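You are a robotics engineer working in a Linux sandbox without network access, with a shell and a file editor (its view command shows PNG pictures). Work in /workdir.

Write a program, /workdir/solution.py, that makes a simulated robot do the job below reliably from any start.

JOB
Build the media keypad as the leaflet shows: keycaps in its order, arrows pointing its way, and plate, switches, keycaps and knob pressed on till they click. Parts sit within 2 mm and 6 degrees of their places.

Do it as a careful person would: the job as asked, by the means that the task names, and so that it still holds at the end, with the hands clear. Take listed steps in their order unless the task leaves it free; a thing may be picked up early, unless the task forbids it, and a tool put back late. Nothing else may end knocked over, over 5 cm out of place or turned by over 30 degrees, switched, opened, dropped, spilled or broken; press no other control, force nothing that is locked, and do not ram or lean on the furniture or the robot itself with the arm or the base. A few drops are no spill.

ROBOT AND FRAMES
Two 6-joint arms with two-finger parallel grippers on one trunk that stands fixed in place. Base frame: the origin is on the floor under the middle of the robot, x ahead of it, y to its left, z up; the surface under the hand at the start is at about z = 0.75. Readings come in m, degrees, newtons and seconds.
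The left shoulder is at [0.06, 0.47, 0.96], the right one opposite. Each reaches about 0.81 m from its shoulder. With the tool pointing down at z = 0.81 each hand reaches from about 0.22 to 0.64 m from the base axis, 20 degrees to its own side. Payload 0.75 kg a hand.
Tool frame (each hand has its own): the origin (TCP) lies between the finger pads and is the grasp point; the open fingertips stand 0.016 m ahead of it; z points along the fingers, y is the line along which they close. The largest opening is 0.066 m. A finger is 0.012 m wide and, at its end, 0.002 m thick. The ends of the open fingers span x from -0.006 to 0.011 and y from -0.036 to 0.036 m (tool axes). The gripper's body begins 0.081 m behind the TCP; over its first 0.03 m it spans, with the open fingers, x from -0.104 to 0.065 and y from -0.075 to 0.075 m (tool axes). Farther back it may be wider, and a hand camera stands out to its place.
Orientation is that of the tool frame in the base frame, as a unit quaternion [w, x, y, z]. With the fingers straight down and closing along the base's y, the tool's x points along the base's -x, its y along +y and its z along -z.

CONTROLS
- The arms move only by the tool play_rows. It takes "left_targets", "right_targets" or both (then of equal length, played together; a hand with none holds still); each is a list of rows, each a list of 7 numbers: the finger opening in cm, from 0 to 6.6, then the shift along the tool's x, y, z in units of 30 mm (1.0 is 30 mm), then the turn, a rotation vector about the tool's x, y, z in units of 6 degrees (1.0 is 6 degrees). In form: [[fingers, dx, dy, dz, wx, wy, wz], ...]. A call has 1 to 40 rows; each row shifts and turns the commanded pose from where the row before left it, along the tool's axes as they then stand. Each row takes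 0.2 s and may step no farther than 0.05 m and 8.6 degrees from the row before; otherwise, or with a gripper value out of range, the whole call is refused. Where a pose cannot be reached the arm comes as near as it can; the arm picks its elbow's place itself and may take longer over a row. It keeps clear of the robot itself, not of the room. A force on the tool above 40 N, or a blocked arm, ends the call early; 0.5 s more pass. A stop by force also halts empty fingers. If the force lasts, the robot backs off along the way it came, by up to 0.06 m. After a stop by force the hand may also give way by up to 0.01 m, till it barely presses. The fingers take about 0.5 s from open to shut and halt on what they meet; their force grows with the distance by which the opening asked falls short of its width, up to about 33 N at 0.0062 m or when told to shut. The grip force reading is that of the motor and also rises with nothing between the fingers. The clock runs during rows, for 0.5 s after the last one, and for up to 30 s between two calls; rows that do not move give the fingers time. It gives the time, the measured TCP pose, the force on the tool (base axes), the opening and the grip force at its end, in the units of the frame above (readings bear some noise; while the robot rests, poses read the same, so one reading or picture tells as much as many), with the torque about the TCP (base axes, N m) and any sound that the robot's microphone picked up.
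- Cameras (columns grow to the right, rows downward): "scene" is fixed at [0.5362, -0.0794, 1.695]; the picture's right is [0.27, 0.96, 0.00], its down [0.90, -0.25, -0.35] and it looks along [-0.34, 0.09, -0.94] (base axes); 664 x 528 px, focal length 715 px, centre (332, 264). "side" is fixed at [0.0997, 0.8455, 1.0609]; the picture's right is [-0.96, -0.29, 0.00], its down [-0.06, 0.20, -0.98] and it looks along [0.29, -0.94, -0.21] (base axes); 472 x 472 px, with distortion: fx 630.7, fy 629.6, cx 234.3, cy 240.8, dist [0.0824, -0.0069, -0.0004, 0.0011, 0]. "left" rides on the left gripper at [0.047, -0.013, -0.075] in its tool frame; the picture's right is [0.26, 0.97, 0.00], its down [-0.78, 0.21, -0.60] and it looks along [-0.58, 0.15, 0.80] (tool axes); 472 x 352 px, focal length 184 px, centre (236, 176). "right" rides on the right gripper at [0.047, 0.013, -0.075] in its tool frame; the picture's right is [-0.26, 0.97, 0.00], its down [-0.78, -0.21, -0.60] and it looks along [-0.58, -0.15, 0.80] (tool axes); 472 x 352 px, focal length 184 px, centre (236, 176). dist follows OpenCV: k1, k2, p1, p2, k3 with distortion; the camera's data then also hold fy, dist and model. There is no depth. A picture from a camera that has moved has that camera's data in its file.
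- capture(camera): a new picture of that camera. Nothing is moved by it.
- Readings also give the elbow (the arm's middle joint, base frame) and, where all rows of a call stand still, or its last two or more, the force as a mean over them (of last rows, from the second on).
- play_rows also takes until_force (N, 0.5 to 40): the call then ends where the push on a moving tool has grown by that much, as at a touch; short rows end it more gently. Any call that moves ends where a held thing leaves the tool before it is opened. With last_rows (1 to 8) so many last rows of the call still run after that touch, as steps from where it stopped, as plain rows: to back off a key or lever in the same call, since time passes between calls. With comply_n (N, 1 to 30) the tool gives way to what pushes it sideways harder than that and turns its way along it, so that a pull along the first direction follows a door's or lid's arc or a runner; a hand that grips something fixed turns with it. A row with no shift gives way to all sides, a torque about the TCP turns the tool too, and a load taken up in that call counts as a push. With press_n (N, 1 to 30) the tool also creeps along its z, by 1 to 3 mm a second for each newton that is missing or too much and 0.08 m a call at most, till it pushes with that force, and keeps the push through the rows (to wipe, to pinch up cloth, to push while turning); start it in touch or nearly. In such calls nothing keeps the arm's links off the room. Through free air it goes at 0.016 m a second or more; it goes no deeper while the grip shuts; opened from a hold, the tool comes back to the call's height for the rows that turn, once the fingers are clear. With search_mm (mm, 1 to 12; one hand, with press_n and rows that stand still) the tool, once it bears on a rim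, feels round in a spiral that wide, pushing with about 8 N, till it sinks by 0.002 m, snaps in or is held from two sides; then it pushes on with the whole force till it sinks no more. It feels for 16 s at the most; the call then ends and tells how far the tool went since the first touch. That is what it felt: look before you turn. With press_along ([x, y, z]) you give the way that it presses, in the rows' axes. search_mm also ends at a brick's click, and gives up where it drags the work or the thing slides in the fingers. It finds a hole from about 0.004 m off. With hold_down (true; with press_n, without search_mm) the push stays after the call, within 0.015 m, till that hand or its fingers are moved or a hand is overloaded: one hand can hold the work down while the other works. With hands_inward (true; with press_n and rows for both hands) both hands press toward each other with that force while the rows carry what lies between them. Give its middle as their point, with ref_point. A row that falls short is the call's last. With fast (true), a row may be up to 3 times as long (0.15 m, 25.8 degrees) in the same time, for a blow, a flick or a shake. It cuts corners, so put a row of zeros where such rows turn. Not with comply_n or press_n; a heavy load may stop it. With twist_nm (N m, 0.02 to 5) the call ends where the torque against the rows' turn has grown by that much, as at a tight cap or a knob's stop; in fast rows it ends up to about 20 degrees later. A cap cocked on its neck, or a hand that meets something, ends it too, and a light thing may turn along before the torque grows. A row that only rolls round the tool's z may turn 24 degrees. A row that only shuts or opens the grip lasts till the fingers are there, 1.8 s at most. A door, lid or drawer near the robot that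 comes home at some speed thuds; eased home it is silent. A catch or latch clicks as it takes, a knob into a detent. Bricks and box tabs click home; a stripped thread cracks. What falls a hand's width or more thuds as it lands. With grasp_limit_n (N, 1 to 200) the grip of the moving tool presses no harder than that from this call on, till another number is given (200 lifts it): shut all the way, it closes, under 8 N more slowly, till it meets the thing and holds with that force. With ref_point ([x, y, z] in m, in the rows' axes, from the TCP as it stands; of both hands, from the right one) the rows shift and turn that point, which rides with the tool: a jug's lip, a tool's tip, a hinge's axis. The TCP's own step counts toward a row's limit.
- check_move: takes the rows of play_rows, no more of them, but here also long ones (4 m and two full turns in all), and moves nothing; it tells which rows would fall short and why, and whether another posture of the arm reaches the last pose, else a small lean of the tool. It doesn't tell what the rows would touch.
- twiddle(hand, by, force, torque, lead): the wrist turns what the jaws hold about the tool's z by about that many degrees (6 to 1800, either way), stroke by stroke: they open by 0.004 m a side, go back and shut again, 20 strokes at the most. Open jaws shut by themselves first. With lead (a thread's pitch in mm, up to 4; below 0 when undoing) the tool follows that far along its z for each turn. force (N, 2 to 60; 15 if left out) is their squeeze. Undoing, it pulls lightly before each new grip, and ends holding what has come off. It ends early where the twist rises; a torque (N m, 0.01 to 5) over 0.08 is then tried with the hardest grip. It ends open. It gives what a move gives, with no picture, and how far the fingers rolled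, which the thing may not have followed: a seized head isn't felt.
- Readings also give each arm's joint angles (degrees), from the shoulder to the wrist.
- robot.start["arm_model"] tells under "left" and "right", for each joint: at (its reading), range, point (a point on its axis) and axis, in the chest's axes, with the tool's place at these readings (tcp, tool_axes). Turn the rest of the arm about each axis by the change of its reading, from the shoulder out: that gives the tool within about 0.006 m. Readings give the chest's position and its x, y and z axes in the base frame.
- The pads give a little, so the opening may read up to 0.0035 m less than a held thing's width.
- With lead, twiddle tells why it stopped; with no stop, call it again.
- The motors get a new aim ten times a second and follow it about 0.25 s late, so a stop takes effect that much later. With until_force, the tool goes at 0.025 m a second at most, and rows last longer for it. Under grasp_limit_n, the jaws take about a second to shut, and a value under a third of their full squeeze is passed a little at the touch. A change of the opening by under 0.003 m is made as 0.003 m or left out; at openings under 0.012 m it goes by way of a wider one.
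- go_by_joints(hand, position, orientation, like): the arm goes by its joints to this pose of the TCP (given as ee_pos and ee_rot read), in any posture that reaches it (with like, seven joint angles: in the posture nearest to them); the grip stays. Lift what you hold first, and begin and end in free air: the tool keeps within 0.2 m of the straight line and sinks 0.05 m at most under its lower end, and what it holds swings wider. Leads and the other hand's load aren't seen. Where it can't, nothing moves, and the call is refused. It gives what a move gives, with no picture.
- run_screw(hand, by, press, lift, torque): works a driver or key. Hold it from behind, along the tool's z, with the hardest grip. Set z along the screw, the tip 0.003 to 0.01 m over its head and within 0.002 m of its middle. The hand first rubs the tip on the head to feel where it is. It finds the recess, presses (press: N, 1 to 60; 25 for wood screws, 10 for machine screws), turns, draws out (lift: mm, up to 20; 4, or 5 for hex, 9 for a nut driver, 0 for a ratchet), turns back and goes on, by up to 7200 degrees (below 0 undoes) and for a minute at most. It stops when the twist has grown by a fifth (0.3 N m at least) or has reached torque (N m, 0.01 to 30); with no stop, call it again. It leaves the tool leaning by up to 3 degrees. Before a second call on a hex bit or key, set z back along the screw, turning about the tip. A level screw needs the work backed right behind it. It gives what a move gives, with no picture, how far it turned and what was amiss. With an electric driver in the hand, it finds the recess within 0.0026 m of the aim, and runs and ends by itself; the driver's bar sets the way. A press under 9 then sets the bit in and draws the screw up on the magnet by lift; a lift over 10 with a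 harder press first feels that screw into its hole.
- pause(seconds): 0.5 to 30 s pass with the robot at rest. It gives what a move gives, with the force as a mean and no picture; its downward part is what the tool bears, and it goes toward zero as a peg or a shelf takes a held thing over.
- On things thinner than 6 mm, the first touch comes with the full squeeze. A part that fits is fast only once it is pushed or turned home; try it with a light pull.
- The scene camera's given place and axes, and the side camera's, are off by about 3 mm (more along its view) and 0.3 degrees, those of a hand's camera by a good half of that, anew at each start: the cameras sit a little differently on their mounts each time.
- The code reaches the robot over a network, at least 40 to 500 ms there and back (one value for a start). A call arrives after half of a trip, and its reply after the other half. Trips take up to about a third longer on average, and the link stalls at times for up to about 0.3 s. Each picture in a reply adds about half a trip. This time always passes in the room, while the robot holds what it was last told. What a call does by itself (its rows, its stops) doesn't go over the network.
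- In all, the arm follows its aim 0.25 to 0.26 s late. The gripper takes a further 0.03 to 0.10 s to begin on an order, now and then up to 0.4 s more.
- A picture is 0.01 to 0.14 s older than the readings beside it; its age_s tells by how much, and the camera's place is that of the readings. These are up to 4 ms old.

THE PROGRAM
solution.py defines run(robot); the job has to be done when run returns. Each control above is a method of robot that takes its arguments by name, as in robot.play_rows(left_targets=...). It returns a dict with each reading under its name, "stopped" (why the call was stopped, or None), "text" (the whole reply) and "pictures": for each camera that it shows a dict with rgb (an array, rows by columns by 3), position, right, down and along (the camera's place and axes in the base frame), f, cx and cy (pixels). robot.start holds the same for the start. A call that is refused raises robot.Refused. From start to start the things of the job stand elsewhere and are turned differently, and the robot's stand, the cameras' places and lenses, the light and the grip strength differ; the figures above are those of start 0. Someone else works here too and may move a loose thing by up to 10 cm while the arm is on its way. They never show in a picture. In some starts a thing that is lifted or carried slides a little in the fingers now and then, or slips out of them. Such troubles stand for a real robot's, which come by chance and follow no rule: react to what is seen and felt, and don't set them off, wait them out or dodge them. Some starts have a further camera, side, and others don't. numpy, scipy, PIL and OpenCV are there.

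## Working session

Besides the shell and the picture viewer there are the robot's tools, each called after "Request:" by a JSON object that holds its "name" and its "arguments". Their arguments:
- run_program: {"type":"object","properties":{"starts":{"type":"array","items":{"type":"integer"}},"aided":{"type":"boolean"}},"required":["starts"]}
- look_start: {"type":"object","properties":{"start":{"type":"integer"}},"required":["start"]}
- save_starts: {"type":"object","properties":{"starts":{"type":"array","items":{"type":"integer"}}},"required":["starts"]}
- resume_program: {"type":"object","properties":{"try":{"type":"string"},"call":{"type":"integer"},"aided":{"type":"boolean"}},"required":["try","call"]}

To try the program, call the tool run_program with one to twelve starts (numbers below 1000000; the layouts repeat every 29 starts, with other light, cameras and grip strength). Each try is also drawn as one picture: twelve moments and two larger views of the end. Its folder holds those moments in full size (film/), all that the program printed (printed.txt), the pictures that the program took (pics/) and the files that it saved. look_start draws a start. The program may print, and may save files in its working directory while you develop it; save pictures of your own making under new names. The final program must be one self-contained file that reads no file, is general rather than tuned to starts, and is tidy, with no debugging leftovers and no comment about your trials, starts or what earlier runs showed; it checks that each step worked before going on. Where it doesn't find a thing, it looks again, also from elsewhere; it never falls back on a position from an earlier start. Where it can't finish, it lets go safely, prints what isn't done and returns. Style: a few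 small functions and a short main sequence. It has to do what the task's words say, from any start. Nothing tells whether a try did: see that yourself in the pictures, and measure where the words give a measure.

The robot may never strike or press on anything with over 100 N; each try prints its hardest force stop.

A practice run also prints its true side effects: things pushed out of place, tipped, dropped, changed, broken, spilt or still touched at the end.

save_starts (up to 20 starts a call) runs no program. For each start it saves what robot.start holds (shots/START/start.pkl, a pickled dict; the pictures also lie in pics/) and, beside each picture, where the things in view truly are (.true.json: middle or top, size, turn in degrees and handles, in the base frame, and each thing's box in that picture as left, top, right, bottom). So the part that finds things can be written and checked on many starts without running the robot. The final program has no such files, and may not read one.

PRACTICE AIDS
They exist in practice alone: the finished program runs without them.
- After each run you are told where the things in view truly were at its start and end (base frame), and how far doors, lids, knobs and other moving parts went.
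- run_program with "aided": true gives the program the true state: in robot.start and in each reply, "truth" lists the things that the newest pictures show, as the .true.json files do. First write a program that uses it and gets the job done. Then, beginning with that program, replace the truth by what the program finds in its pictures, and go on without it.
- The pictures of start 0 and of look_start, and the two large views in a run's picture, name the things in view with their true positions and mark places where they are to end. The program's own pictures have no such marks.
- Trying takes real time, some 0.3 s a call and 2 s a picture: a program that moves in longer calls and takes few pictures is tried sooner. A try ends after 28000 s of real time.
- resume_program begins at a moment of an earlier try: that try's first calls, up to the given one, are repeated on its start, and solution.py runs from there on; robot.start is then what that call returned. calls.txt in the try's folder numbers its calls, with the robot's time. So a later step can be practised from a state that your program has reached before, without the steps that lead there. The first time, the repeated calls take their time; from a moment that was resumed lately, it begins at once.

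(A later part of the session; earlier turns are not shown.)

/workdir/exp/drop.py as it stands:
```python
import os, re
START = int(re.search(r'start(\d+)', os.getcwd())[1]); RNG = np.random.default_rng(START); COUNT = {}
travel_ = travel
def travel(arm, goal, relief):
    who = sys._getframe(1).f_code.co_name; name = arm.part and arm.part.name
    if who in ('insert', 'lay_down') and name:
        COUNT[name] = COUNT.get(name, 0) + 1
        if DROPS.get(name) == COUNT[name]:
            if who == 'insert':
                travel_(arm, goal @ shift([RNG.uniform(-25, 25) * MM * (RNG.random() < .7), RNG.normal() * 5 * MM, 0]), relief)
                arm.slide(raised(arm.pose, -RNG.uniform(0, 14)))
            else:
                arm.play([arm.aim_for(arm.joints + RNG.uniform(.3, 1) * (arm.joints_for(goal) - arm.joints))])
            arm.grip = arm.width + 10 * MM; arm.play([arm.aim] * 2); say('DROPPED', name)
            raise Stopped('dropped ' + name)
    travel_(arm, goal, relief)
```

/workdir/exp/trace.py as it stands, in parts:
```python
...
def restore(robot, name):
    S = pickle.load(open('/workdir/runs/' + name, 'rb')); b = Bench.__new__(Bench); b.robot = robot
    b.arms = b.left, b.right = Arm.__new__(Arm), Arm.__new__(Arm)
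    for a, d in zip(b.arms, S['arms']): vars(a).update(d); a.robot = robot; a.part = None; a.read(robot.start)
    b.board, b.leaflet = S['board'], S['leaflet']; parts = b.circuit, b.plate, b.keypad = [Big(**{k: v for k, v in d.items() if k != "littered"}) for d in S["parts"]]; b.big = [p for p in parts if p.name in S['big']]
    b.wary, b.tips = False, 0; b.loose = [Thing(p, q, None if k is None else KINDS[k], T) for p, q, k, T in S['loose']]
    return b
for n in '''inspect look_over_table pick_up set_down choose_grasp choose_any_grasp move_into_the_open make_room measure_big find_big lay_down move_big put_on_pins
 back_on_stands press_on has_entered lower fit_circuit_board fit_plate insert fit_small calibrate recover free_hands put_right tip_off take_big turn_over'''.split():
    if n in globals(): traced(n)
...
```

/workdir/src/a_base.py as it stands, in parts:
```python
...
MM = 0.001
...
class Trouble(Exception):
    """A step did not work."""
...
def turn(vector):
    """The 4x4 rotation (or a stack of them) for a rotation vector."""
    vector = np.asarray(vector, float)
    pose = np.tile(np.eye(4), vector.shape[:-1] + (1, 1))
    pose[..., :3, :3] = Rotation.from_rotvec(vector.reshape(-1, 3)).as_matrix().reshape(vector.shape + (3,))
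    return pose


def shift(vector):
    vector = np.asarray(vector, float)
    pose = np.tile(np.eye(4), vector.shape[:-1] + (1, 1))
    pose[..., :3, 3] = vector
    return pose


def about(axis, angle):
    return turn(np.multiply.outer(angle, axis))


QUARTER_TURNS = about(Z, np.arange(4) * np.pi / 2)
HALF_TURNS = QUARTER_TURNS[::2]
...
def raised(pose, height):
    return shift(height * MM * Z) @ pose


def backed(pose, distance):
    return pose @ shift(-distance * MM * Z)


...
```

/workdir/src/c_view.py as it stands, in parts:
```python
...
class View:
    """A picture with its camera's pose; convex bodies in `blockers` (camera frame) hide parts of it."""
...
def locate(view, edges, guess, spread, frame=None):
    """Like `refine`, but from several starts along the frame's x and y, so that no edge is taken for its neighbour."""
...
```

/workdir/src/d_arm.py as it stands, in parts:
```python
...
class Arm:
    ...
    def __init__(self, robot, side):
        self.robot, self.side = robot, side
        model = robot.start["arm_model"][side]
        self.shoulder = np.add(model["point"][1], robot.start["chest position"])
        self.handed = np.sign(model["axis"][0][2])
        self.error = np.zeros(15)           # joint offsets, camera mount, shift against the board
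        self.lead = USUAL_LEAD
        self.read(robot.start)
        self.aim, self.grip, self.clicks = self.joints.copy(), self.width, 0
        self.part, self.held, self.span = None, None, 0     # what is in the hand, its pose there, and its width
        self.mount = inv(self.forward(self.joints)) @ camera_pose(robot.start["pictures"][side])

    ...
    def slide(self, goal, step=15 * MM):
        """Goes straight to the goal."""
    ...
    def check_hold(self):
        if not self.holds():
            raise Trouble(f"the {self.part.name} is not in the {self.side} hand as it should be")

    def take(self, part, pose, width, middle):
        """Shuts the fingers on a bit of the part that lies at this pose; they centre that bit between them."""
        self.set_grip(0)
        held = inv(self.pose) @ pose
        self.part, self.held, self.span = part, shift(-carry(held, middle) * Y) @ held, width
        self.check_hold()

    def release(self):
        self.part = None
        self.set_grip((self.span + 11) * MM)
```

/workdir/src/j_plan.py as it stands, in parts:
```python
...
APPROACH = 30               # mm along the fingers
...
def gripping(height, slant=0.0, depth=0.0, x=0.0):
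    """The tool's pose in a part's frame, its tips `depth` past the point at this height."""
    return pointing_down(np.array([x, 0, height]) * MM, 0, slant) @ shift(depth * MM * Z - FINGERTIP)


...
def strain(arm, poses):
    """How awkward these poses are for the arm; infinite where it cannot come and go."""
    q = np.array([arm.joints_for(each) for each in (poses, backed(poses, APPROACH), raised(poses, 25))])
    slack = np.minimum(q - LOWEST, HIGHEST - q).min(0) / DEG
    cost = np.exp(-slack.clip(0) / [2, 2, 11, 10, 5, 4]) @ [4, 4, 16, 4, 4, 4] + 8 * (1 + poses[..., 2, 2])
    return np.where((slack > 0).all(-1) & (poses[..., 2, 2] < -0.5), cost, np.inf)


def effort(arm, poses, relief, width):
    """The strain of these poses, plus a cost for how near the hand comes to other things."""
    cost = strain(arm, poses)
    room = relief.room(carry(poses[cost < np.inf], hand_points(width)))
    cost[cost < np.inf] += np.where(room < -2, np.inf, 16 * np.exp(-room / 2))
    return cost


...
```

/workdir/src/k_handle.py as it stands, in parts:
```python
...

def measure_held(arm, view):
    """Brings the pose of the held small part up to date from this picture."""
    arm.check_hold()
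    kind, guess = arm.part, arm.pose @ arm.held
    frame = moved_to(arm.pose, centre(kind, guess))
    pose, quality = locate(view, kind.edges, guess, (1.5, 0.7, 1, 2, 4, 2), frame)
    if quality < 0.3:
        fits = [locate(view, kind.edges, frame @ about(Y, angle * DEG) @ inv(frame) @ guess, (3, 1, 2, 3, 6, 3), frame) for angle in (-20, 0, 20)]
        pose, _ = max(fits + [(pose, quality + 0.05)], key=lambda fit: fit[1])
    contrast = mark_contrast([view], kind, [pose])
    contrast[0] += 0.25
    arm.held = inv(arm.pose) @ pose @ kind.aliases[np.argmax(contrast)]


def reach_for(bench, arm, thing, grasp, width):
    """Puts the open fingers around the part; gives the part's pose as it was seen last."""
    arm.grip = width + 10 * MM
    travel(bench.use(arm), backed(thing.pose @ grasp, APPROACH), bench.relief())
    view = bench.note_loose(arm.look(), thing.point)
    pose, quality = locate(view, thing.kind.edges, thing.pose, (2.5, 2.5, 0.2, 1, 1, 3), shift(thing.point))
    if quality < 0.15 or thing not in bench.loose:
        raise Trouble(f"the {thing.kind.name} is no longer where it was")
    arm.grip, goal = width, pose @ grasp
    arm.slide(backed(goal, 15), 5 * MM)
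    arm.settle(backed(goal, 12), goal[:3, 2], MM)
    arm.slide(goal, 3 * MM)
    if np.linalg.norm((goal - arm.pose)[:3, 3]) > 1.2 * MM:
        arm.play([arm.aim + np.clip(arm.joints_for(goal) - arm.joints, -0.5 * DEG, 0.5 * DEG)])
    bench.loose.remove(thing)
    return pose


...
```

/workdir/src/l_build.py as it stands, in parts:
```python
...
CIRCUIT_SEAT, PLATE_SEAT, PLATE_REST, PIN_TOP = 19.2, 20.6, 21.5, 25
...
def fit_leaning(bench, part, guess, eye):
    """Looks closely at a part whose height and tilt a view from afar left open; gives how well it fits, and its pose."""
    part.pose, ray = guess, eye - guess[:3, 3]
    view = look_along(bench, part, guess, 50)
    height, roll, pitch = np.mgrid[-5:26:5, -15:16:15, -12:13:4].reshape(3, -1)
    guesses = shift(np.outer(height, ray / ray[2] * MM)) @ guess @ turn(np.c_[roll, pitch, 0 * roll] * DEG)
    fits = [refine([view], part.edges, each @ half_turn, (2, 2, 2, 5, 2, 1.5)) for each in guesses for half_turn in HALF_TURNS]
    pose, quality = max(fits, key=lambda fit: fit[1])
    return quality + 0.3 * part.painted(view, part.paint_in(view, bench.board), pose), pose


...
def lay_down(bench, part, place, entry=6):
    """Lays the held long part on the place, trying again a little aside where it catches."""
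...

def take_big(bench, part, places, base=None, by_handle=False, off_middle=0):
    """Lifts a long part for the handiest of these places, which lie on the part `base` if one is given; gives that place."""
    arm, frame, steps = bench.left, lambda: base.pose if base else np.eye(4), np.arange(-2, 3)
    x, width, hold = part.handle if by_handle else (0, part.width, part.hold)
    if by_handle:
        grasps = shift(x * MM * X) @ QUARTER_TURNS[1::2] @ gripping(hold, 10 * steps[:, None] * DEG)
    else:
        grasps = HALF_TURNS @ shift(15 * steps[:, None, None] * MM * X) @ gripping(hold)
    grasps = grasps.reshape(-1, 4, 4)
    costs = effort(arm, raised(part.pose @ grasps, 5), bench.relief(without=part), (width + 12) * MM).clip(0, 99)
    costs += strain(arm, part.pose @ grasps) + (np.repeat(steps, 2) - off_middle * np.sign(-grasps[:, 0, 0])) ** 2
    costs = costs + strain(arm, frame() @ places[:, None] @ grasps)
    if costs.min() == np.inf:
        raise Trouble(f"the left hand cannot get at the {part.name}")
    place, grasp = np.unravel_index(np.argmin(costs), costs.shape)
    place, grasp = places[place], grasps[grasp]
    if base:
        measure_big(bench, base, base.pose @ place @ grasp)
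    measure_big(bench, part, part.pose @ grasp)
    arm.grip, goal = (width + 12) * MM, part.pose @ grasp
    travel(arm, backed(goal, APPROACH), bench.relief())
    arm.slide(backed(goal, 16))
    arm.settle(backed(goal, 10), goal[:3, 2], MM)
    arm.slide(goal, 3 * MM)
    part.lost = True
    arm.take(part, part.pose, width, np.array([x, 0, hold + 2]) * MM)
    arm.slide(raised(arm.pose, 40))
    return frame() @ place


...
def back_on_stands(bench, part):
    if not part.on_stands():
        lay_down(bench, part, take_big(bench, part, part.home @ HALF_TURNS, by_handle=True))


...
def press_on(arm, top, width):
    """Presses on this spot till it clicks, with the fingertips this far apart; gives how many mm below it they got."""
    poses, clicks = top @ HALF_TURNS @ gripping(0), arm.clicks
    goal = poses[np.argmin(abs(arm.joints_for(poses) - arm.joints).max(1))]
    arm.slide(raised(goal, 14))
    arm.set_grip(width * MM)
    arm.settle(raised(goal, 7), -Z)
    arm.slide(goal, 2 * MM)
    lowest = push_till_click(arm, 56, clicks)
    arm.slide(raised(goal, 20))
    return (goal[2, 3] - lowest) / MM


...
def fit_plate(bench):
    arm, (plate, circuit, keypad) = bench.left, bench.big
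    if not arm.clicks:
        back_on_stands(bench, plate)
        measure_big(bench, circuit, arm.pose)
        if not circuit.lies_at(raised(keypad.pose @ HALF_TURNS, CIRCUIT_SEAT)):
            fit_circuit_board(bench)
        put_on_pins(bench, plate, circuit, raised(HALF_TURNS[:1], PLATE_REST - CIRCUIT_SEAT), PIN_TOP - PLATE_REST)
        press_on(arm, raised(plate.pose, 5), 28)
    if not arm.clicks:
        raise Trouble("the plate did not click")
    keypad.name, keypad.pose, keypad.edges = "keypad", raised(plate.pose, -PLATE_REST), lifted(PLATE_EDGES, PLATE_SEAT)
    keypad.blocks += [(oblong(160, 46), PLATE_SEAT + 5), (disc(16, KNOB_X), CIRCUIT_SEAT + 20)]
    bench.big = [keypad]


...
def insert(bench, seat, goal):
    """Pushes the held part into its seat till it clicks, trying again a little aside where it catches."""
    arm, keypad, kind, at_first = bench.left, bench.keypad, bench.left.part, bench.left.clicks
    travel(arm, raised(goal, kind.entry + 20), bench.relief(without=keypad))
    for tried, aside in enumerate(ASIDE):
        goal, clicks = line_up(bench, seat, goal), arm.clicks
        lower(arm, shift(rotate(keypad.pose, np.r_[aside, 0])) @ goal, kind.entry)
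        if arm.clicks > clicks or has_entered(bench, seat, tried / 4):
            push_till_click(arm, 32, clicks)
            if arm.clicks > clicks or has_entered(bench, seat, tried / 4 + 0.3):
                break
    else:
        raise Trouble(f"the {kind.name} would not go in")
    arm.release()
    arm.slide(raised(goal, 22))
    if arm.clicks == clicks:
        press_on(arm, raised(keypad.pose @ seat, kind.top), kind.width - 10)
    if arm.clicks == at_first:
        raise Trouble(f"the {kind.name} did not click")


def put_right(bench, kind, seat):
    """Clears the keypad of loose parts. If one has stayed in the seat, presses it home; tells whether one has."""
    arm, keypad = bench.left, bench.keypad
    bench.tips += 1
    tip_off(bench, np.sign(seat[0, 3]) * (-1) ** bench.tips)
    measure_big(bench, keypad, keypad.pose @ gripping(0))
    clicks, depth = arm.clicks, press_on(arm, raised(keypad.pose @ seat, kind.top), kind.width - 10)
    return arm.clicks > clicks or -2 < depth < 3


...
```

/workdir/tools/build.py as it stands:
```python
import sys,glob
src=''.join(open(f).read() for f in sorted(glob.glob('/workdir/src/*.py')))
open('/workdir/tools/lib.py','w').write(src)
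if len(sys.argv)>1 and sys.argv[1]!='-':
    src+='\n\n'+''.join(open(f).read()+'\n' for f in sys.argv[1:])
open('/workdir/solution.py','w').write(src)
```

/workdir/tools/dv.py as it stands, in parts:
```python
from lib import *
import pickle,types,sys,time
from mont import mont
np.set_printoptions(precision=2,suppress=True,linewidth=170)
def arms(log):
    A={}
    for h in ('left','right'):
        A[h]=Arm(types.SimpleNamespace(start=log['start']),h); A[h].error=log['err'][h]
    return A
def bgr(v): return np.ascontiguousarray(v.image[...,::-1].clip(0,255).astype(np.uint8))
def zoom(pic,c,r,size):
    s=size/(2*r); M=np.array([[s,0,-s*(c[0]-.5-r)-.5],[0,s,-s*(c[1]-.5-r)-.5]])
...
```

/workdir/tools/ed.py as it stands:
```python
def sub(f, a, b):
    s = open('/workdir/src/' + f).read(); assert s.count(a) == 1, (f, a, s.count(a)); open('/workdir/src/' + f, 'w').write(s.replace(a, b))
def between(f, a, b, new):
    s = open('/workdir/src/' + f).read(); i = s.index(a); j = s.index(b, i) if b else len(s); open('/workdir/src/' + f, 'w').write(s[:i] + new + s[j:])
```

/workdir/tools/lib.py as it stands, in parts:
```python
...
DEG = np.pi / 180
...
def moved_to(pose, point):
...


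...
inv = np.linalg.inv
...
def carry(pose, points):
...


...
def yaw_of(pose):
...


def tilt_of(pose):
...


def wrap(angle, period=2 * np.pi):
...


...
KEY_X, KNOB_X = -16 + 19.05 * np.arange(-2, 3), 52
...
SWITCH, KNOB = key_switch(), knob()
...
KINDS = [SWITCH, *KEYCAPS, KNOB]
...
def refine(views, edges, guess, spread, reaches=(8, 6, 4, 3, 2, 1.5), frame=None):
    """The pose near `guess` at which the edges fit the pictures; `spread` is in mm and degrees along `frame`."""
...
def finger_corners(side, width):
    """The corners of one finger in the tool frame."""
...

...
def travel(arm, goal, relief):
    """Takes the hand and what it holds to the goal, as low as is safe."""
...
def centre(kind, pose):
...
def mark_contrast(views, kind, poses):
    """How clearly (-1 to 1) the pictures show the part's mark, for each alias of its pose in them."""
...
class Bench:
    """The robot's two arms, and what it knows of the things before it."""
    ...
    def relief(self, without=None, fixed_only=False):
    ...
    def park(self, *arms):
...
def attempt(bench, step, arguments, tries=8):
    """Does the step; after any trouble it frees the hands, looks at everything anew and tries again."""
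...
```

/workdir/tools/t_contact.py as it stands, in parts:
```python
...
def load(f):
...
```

```bash
cd /workdir/tools; sed -n '/^def locate/,/^def /p' ../src/c_view.py; cat > t_alias.py <<'E'
from dv import *
import glob
R=[]
for d in sorted(glob.glob('/workdir/runs/06[03]*')):
    try: P=pickle.load(open(d+'/pics.pkl','rb'))
    except: continue
    for i,(tag,pic,C,T,w,truth,fits,side) in enumerate(P):
        if tag not in('pick_up','insert') or not fits or w>.022 or not truth: continue
        e,g,p=fits[0]; k=[k for k in KINDS if k.edges.shape==e.shape and np.allclose(k.edges,e)]
        if not k or len(k[0].aliases)==1: continue
        k=k[0]; c=centre(k,p); t=min([t for t in truth if 'cap' in t['name'] or 'knob' in t['name']],key=lambda t:np.linalg.norm(t['centre']-c))
        if t['tilt']>25 and k is not KNOB: continue
        if k is KNOB:
            if 60<t['tilt']<120: continue
            right=int(abs(tilt_of(p)/DEG-t['tilt'])>90)
        else: right=np.argmin([abs(wrap(yaw_of(p@a)/DEG-t['yaw'],360)) for a in k.aliases])
        v=View(pic,C,[carry(inv(C)@T,finger_corners(s,w)) for s in(-1,1)]); fr=moved_to(T,centre(k,g))
        F=[locate(v,k.edges,g@a,(1.5,0.7,1,2,4,2),fr) for a in k.aliases]
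        q=np.array([f[1] for f in F]); m=np.array([mark_contrast([v],k,[f[0]])[0] for f in F])
        old=mark_contrast([v],k,[F[0][0]]); mar=lambda s:s[right]-np.delete(s,right).max()
        R.append((k.name,d[18:]+' %d'%i,right,mar(old),mar(q),mar(m),mar(q+.3*m)))
pickle.dump(R,open('/workdir/tmp/alias.pkl','wb'))
for n in sorted({r[0] for r in R}):
    A=np.array([r[2:] for r in R if r[0]==n]); print(n,len(A),'wrong prior',(A[:,0]>0).sum(),'min',A.min(0)[1:],'p5',np.percentile(A,5,axis=0)[1:],'med',np.median(A,0)[1:])
for r in sorted(R,key=lambda r:r[-1])[:10]+[r for r in R if r[2]]: print(r[0],r[1],np.array(r[2:]))
E
time python3 t_alias.py
```

```text
def locate(view, edges, guess, spread, frame=None):
    """Like `refine`, but from several starts along the frame's x and y, so that no edge is taken for its neighbour."""
    frame = guess if frame is None else frame
    steps = np.stack(np.meshgrid(*[np.arange(-2.5, 2.51, 0.5 / size) * size for size in spread[:2]], [0]), -1)[:, :, 0]
    poses = frame @ shift(steps * MM) @ inv(frame) @ guess
    points, _, normals = seen_edges(view, edges, inv(view.pose) @ guess)
    if len(points) < 10:
        return guess, 0
    pixels = view.project(carry(poses, points))
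    one, other = sample(view.image, pixels + 0.8 * normals), sample(view.image, pixels - 0.8 * normals)
    scores = (clearness(any_contrast(one - other), (one + other) / 2) ** 2).mean(-1).astype(np.float32)
    starts = [poses[peak] for peak in sorted(peaks(scores, 2, 0), key=lambda peak: -scores[peak])[:4]]
    fits = [refine([view], edges, start, spread, (3, 2, 1.5), frame) for start in starts]
    fits.append(refine([view], edges, guess, spread, (6, 4, 3, 2, 1.5), frame))
    way = lambda pose: (inv(frame) @ pose @ inv(guess) @ frame)[:2, 3] / MM / spread[:2]
    return max(fits, key=lambda fit: fit[1] - 0.01 * (way(fit[0]) ** 2).sum())


blue keycap 52 wrong prior 0 min [0.07 0.12 0.06 0.17] p5 [0.07 0.13 0.07 0.19] med [0.16 0.19 0.16 0.25]
green keycap 52 wrong prior 0 min [0.01 0.1  0.02 0.12] p5 [0.04 0.12 0.03 0.15] med [0.07 0.16 0.07 0.18]
knob 57 wrong prior 0 min [-0.31 -0.01 -0.31 -0.01] p5 [-0.03  0.09 -0.03  0.09] med [0.19 0.12 0.19 0.19]
yellow keycap 55 wrong prior 2 min [0.09 0.17 0.06 0.23] p5 [0.11 0.18 0.13 0.24] med [0.24 0.21 0.27 0.3 ]
knob start24 354 [ 0.   -0.02 -0.01 -0.02 -0.01]
knob start332 121 [ 0.   -0.31  0.09 -0.31 -0.01]
knob start332 127 [ 0.   -0.15  0.08 -0.14  0.03]
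knob start28 224 [0.   0.04 0.09 0.04 0.1 ]
knob start332 120 [ 0.   -0.1   0.13 -0.1   0.1 ]
knob start227 275 [0.   0.07 0.09 0.07 0.11]
green keycap start318 72 [0.   0.01 0.1  0.03 0.12]
knob start28 223 [0.   0.02 0.12 0.01 0.13]
green keycap start311 162 [0.   0.06 0.11 0.05 0.13]
knob start311 241 [0.   0.12 0.08 0.17 0.13]
yellow keycap start331 101 [2.   0.21 0.21 0.22 0.28]
yellow keycap start331 102 [2.   0.26 0.22 0.28 0.31]
real	0m10.850s
user	0m8.065s
sys	0m1.245s
```

```bash
cd /workdir/tools; python3 - <<'E'
from ed import *
between('k_handle.py','def measure_held(','def reach_for(','''def measure_held(arm, view):
    """Brings the pose of the held small part up to date from this picture, and checks which way its mark points."""
    arm.check_hold()
    kind, guess, fits = arm.part, arm.pose @ arm.held, []
    frame = moved_to(arm.pose, centre(kind, guess))
    for swings, spread, doubt in (([0], (1.5, 0.7, 1, 2, 4, 2), 0), ([-20, 0, 20], (3, 1, 2, 3, 6, 3), 0.05)):
        for swing, (turned, alias) in itertools.product(swings, enumerate(kind.aliases)):
            pose, quality = locate(view, kind.edges, frame @ about(Y, swing * DEG) @ inv(frame) @ guess @ alias, spread, frame)
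            fits.append((quality - doubt - 0.04 * bool(turned), pose))
        score, pose = max(fits, key=lambda fit: fit[0])
        if score > 0.3:
            break
    arm.held = inv(arm.pose) @ pose


''')
sub('k_handle.py','''    arm.grip, goal = width, pose @ grasp
''','''    arm.grip, goal = width, pose @ grasp
    arm.shunned.append(goal)
''')
sub('d_arm.py','''        self.mount = inv(''','''        self.shunned = []                   # poses of grasps that were begun and did not succeed
        self.mount = inv(''')
sub('d_arm.py','''        self.check_hold()

    def release''','''        self.check_hold()
        self.shunned.pop()

    def release''')
sub('j_plan.py','''    return np.where((slack > 0)''','''    for failure in arm.shunned:
        cost += 12 * (abs(poses - failure) < [0.4, 0.4, 0.4, 12 * MM]).all((-2, -1))
    return np.where((slack > 0)''')
sub('l_build.py','''    fits = [refine([view], part.edges, each @ half_turn, (2, 2, 2, 5, 2, 1.5)) for each in guesses for half_turn in HALF_TURNS]
    pose, quality = max(fits, key=lambda fit: fit[1])
''','''    for _ in range(2):
        fits = [refine([view], part.edges, each, (2, 2, 2, 5, 2, 1.5)) for each in guesses.reshape(-1, 4, 4)]
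        pose, quality = max(fits, key=lambda fit: fit[1])
        guesses = pose @ KEY_TWINS
''')
sub('l_build.py','''@ guess @ turn(np.c_[roll, pitch, 0 * roll] * DEG)
''','''@ guess @ turn(np.c_[roll, pitch, 0 * roll] * DEG) @ HALF_TURNS[:, None]
''')
sub('l_build.py','''ASIDE = ''','''KEY_TWINS = shift(KEY_X[:, None, None] * MM * X) @ HALF_TURNS @ shift(-KEY_X[2] * MM * X)     # moves that lay key on key
ASIDE = ''')
between('l_build.py','def take_big(','    if base:\n','''def choose_big_grasp(bench, part, places, by_handle, off_middle):
    """The least cost of taking a long part to one of the places; that place's number; the grasp, its width and middle."""
    arm, steps = bench.left, np.arange(-2, 3)
    x, width, hold = part.handle if by_handle else (0, part.width, part.hold)
    if by_handle:
        grasps = shift(x * MM * X) @ QUARTER_TURNS[1::2] @ gripping(hold, 10 * steps[:, None] * DEG)
    else:
        grasps = HALF_TURNS @ shift(15 * steps[:, None, None] * MM * X) @ gripping(hold)
    grasps = grasps.reshape(-1, 4, 4)
    costs = effort(arm, raised(part.pose @ grasps, 5), bench.relief(without=part), (width + 12) * MM).clip(0, 99)
    costs += strain(arm, part.pose @ grasps) + (np.repeat(steps, 2) - off_middle * np.sign(-grasps[:, 0, 0])) ** 2
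    costs = costs + strain(arm, places[:, None] @ grasps)
    place, grasp = np.unravel_index(np.argmin(costs), costs.shape)
    return costs.min(), place, grasps[grasp], width, np.array([x, 0, hold + 2]) * MM


def take_big(bench, part, places, base=None, by_handle=(False,), off_middle=0):
    """Lifts a long part for the handiest of these places, which lie on the part `base` if one is given; gives that place."""
    arm, frame = bench.left, lambda: base.pose if base else np.eye(4)
    options = [choose_big_grasp(bench, part, frame() @ places, way, off_middle) for way in by_handle]
    cost, number, grasp, width, middle = min(options, key=lambda option: option[0])
    place = places[number]
    if cost == np.inf:
        part.lost = True
        raise Trouble(f"the left hand cannot get at the {part.name}")
''')
sub('l_build.py','''    travel(arm, backed(goal, APPROACH), bench.relief())
    arm.slide(backed(goal, 16))''','''    arm.shunned.append(goal)
    travel(arm, backed(goal, APPROACH), bench.relief())
    arm.slide(backed(goal, 16))''')
sub('l_build.py','width, np.array([x, 0, hold + 2]) * MM)\n    arm.slide(raised(arm.pose, 40))','width, middle)\n    arm.slide(raised(arm.pose, 40))')
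sub('l_build.py','''        lay_down(bench, part, take_big(bench, part, part.home @ HALF_TURNS, by_handle=True))''','''        by_handle = (True, False) if part.hold > 0 else (True,)       # a thin part's sides give no hold on the mat
        lay_down(bench, part, take_big(bench, part, part.home @ HALF_TURNS, by_handle=by_handle))''')
sub('l_build.py','''    """Presses on this spot till it clicks, with the fingertips this far apart; gives how many mm below it they got."""''','''    """Presses this spot home with the fingertips this far apart; tells whether it clicked or else is firm at its height."""''')
sub('l_build.py','''    return (goal[2, 3] - lowest) / MM
''','''    return arm.clicks > clicks or -2 * MM < goal[2, 3] - lowest < 3 * MM
''')
sub('l_build.py','''        press_on(arm, raised(plate.pose, 5), 28)
    if not arm.clicks:
        raise Trouble("the plate did not click")
''','''        if not press_on(arm, raised(moved_to(plate.pose, np.r_[plate.pose[:2, 3], circuit.pose[2, 3]]), PLATE_REST - CIRCUIT_SEAT + 5), 28):
            raise Trouble("the plate did not click")
''')
sub('l_build.py','''    arm, keypad, kind, at_first = bench.left, bench.keypad, bench.left.part, bench.left.clicks''','''    arm, keypad, kind = bench.left, bench.keypad, bench.left.part''')
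sub('l_build.py','''    if arm.clicks == clicks:
        press_on(arm, raised(keypad.pose @ seat, kind.top), kind.width - 10)
    if arm.clicks == at_first:
''','''    if arm.clicks == clicks and not press_on(arm, raised(keypad.pose @ seat, kind.top), kind.width - 10):
''')
sub('l_build.py','''    clicks, depth = arm.clicks, press_on(arm, raised(keypad.pose @ seat, kind.top), kind.width - 10)
    return arm.clicks > clicks or -2 < depth < 3
''','''    return press_on(arm, raised(keypad.pose @ seat, kind.top), kind.width - 10)
''')
E
cd ..; grep -h "< press_on" runs/06[023]*/out.txt | awk '{print int($3+10.5)-10}' | sort -n | uniq -c; for r in runs/06[03]*; do grep -m1 "^  < press_on" $r/out.txt; done | awk '{printf "%s ", $3}'; sed -n '/^def shift/,/^def about/p' src/a_base.py
```

```text
      1 -5
      3 -3
      5 -2
     22 -1
     23 0
     15 1
      2 2
      2 6
      5 7
      1 8
      1 13
0.932 -0.862 1.639 0.460 -0.006 1.418 0.106 -1.269 0.096 1.349 -0.918 1.213 -0.060 0.589 1.230 -0.569 0.912 -0.342 0.031 0.265 0.567 -0.086 def shift(vector):
    vector = np.asarray(vector, float)
    pose = np.tile(np.eye(4), vector.shape[:-1] + (1, 1))
    pose[..., :3, 3] = vector
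    return pose


def about(axis, angle):
```

```bash
cd /workdir/tools; python3 - <<'E'
from ed import *
sub('l_build.py','raised(moved_to(plate.pose, np.r_[plate.pose[:2, 3], circuit.pose[2, 3]]), PLATE_REST - CIRCUIT_SEAT + 5)','raised(plate.pose, 5)')
E
cd ..; sed -i "s/for a, d in zip(b.arms, S\['arms'\]): vars(a).update(d);/for a, d in zip(b.arms, S['arms']): a.shunned = []; vars(a).update(d);/" exp/trace.py; sed -i "s/turn_over'''/choose_big_grasp'''/" exp/trace.py
cat > exp/e27.py <<'E'
DROPS = {'plate': 1, **({'circuit board': 1} if START == 59 or START > 400 and START % 3 == 0 else {})}
def main(robot):
    b = Bench(robot)
    for step in (Bench.get_ready, fit_circuit_board, fit_plate): attempt(b, step, [])
    print('PLATE OK', b.left.clicks); b.park(*b.arms)
E
python3 tools/build.py exp/trace.py exp/drop.py exp/e27.py; cd tools; python3 -c "
from lib import *
print(KEY_TWINS.shape, (carry(KEY_TWINS,np.array([-16*MM,0,0]))/MM)[...,0])"
```

```text
(5, 2, 4, 4) [[-54.1  -54.1 ]
 [-35.05 -35.05]
 [-16.   -16.  ]
 [  3.05   3.05]
 [ 22.1   22.1 ]]
```

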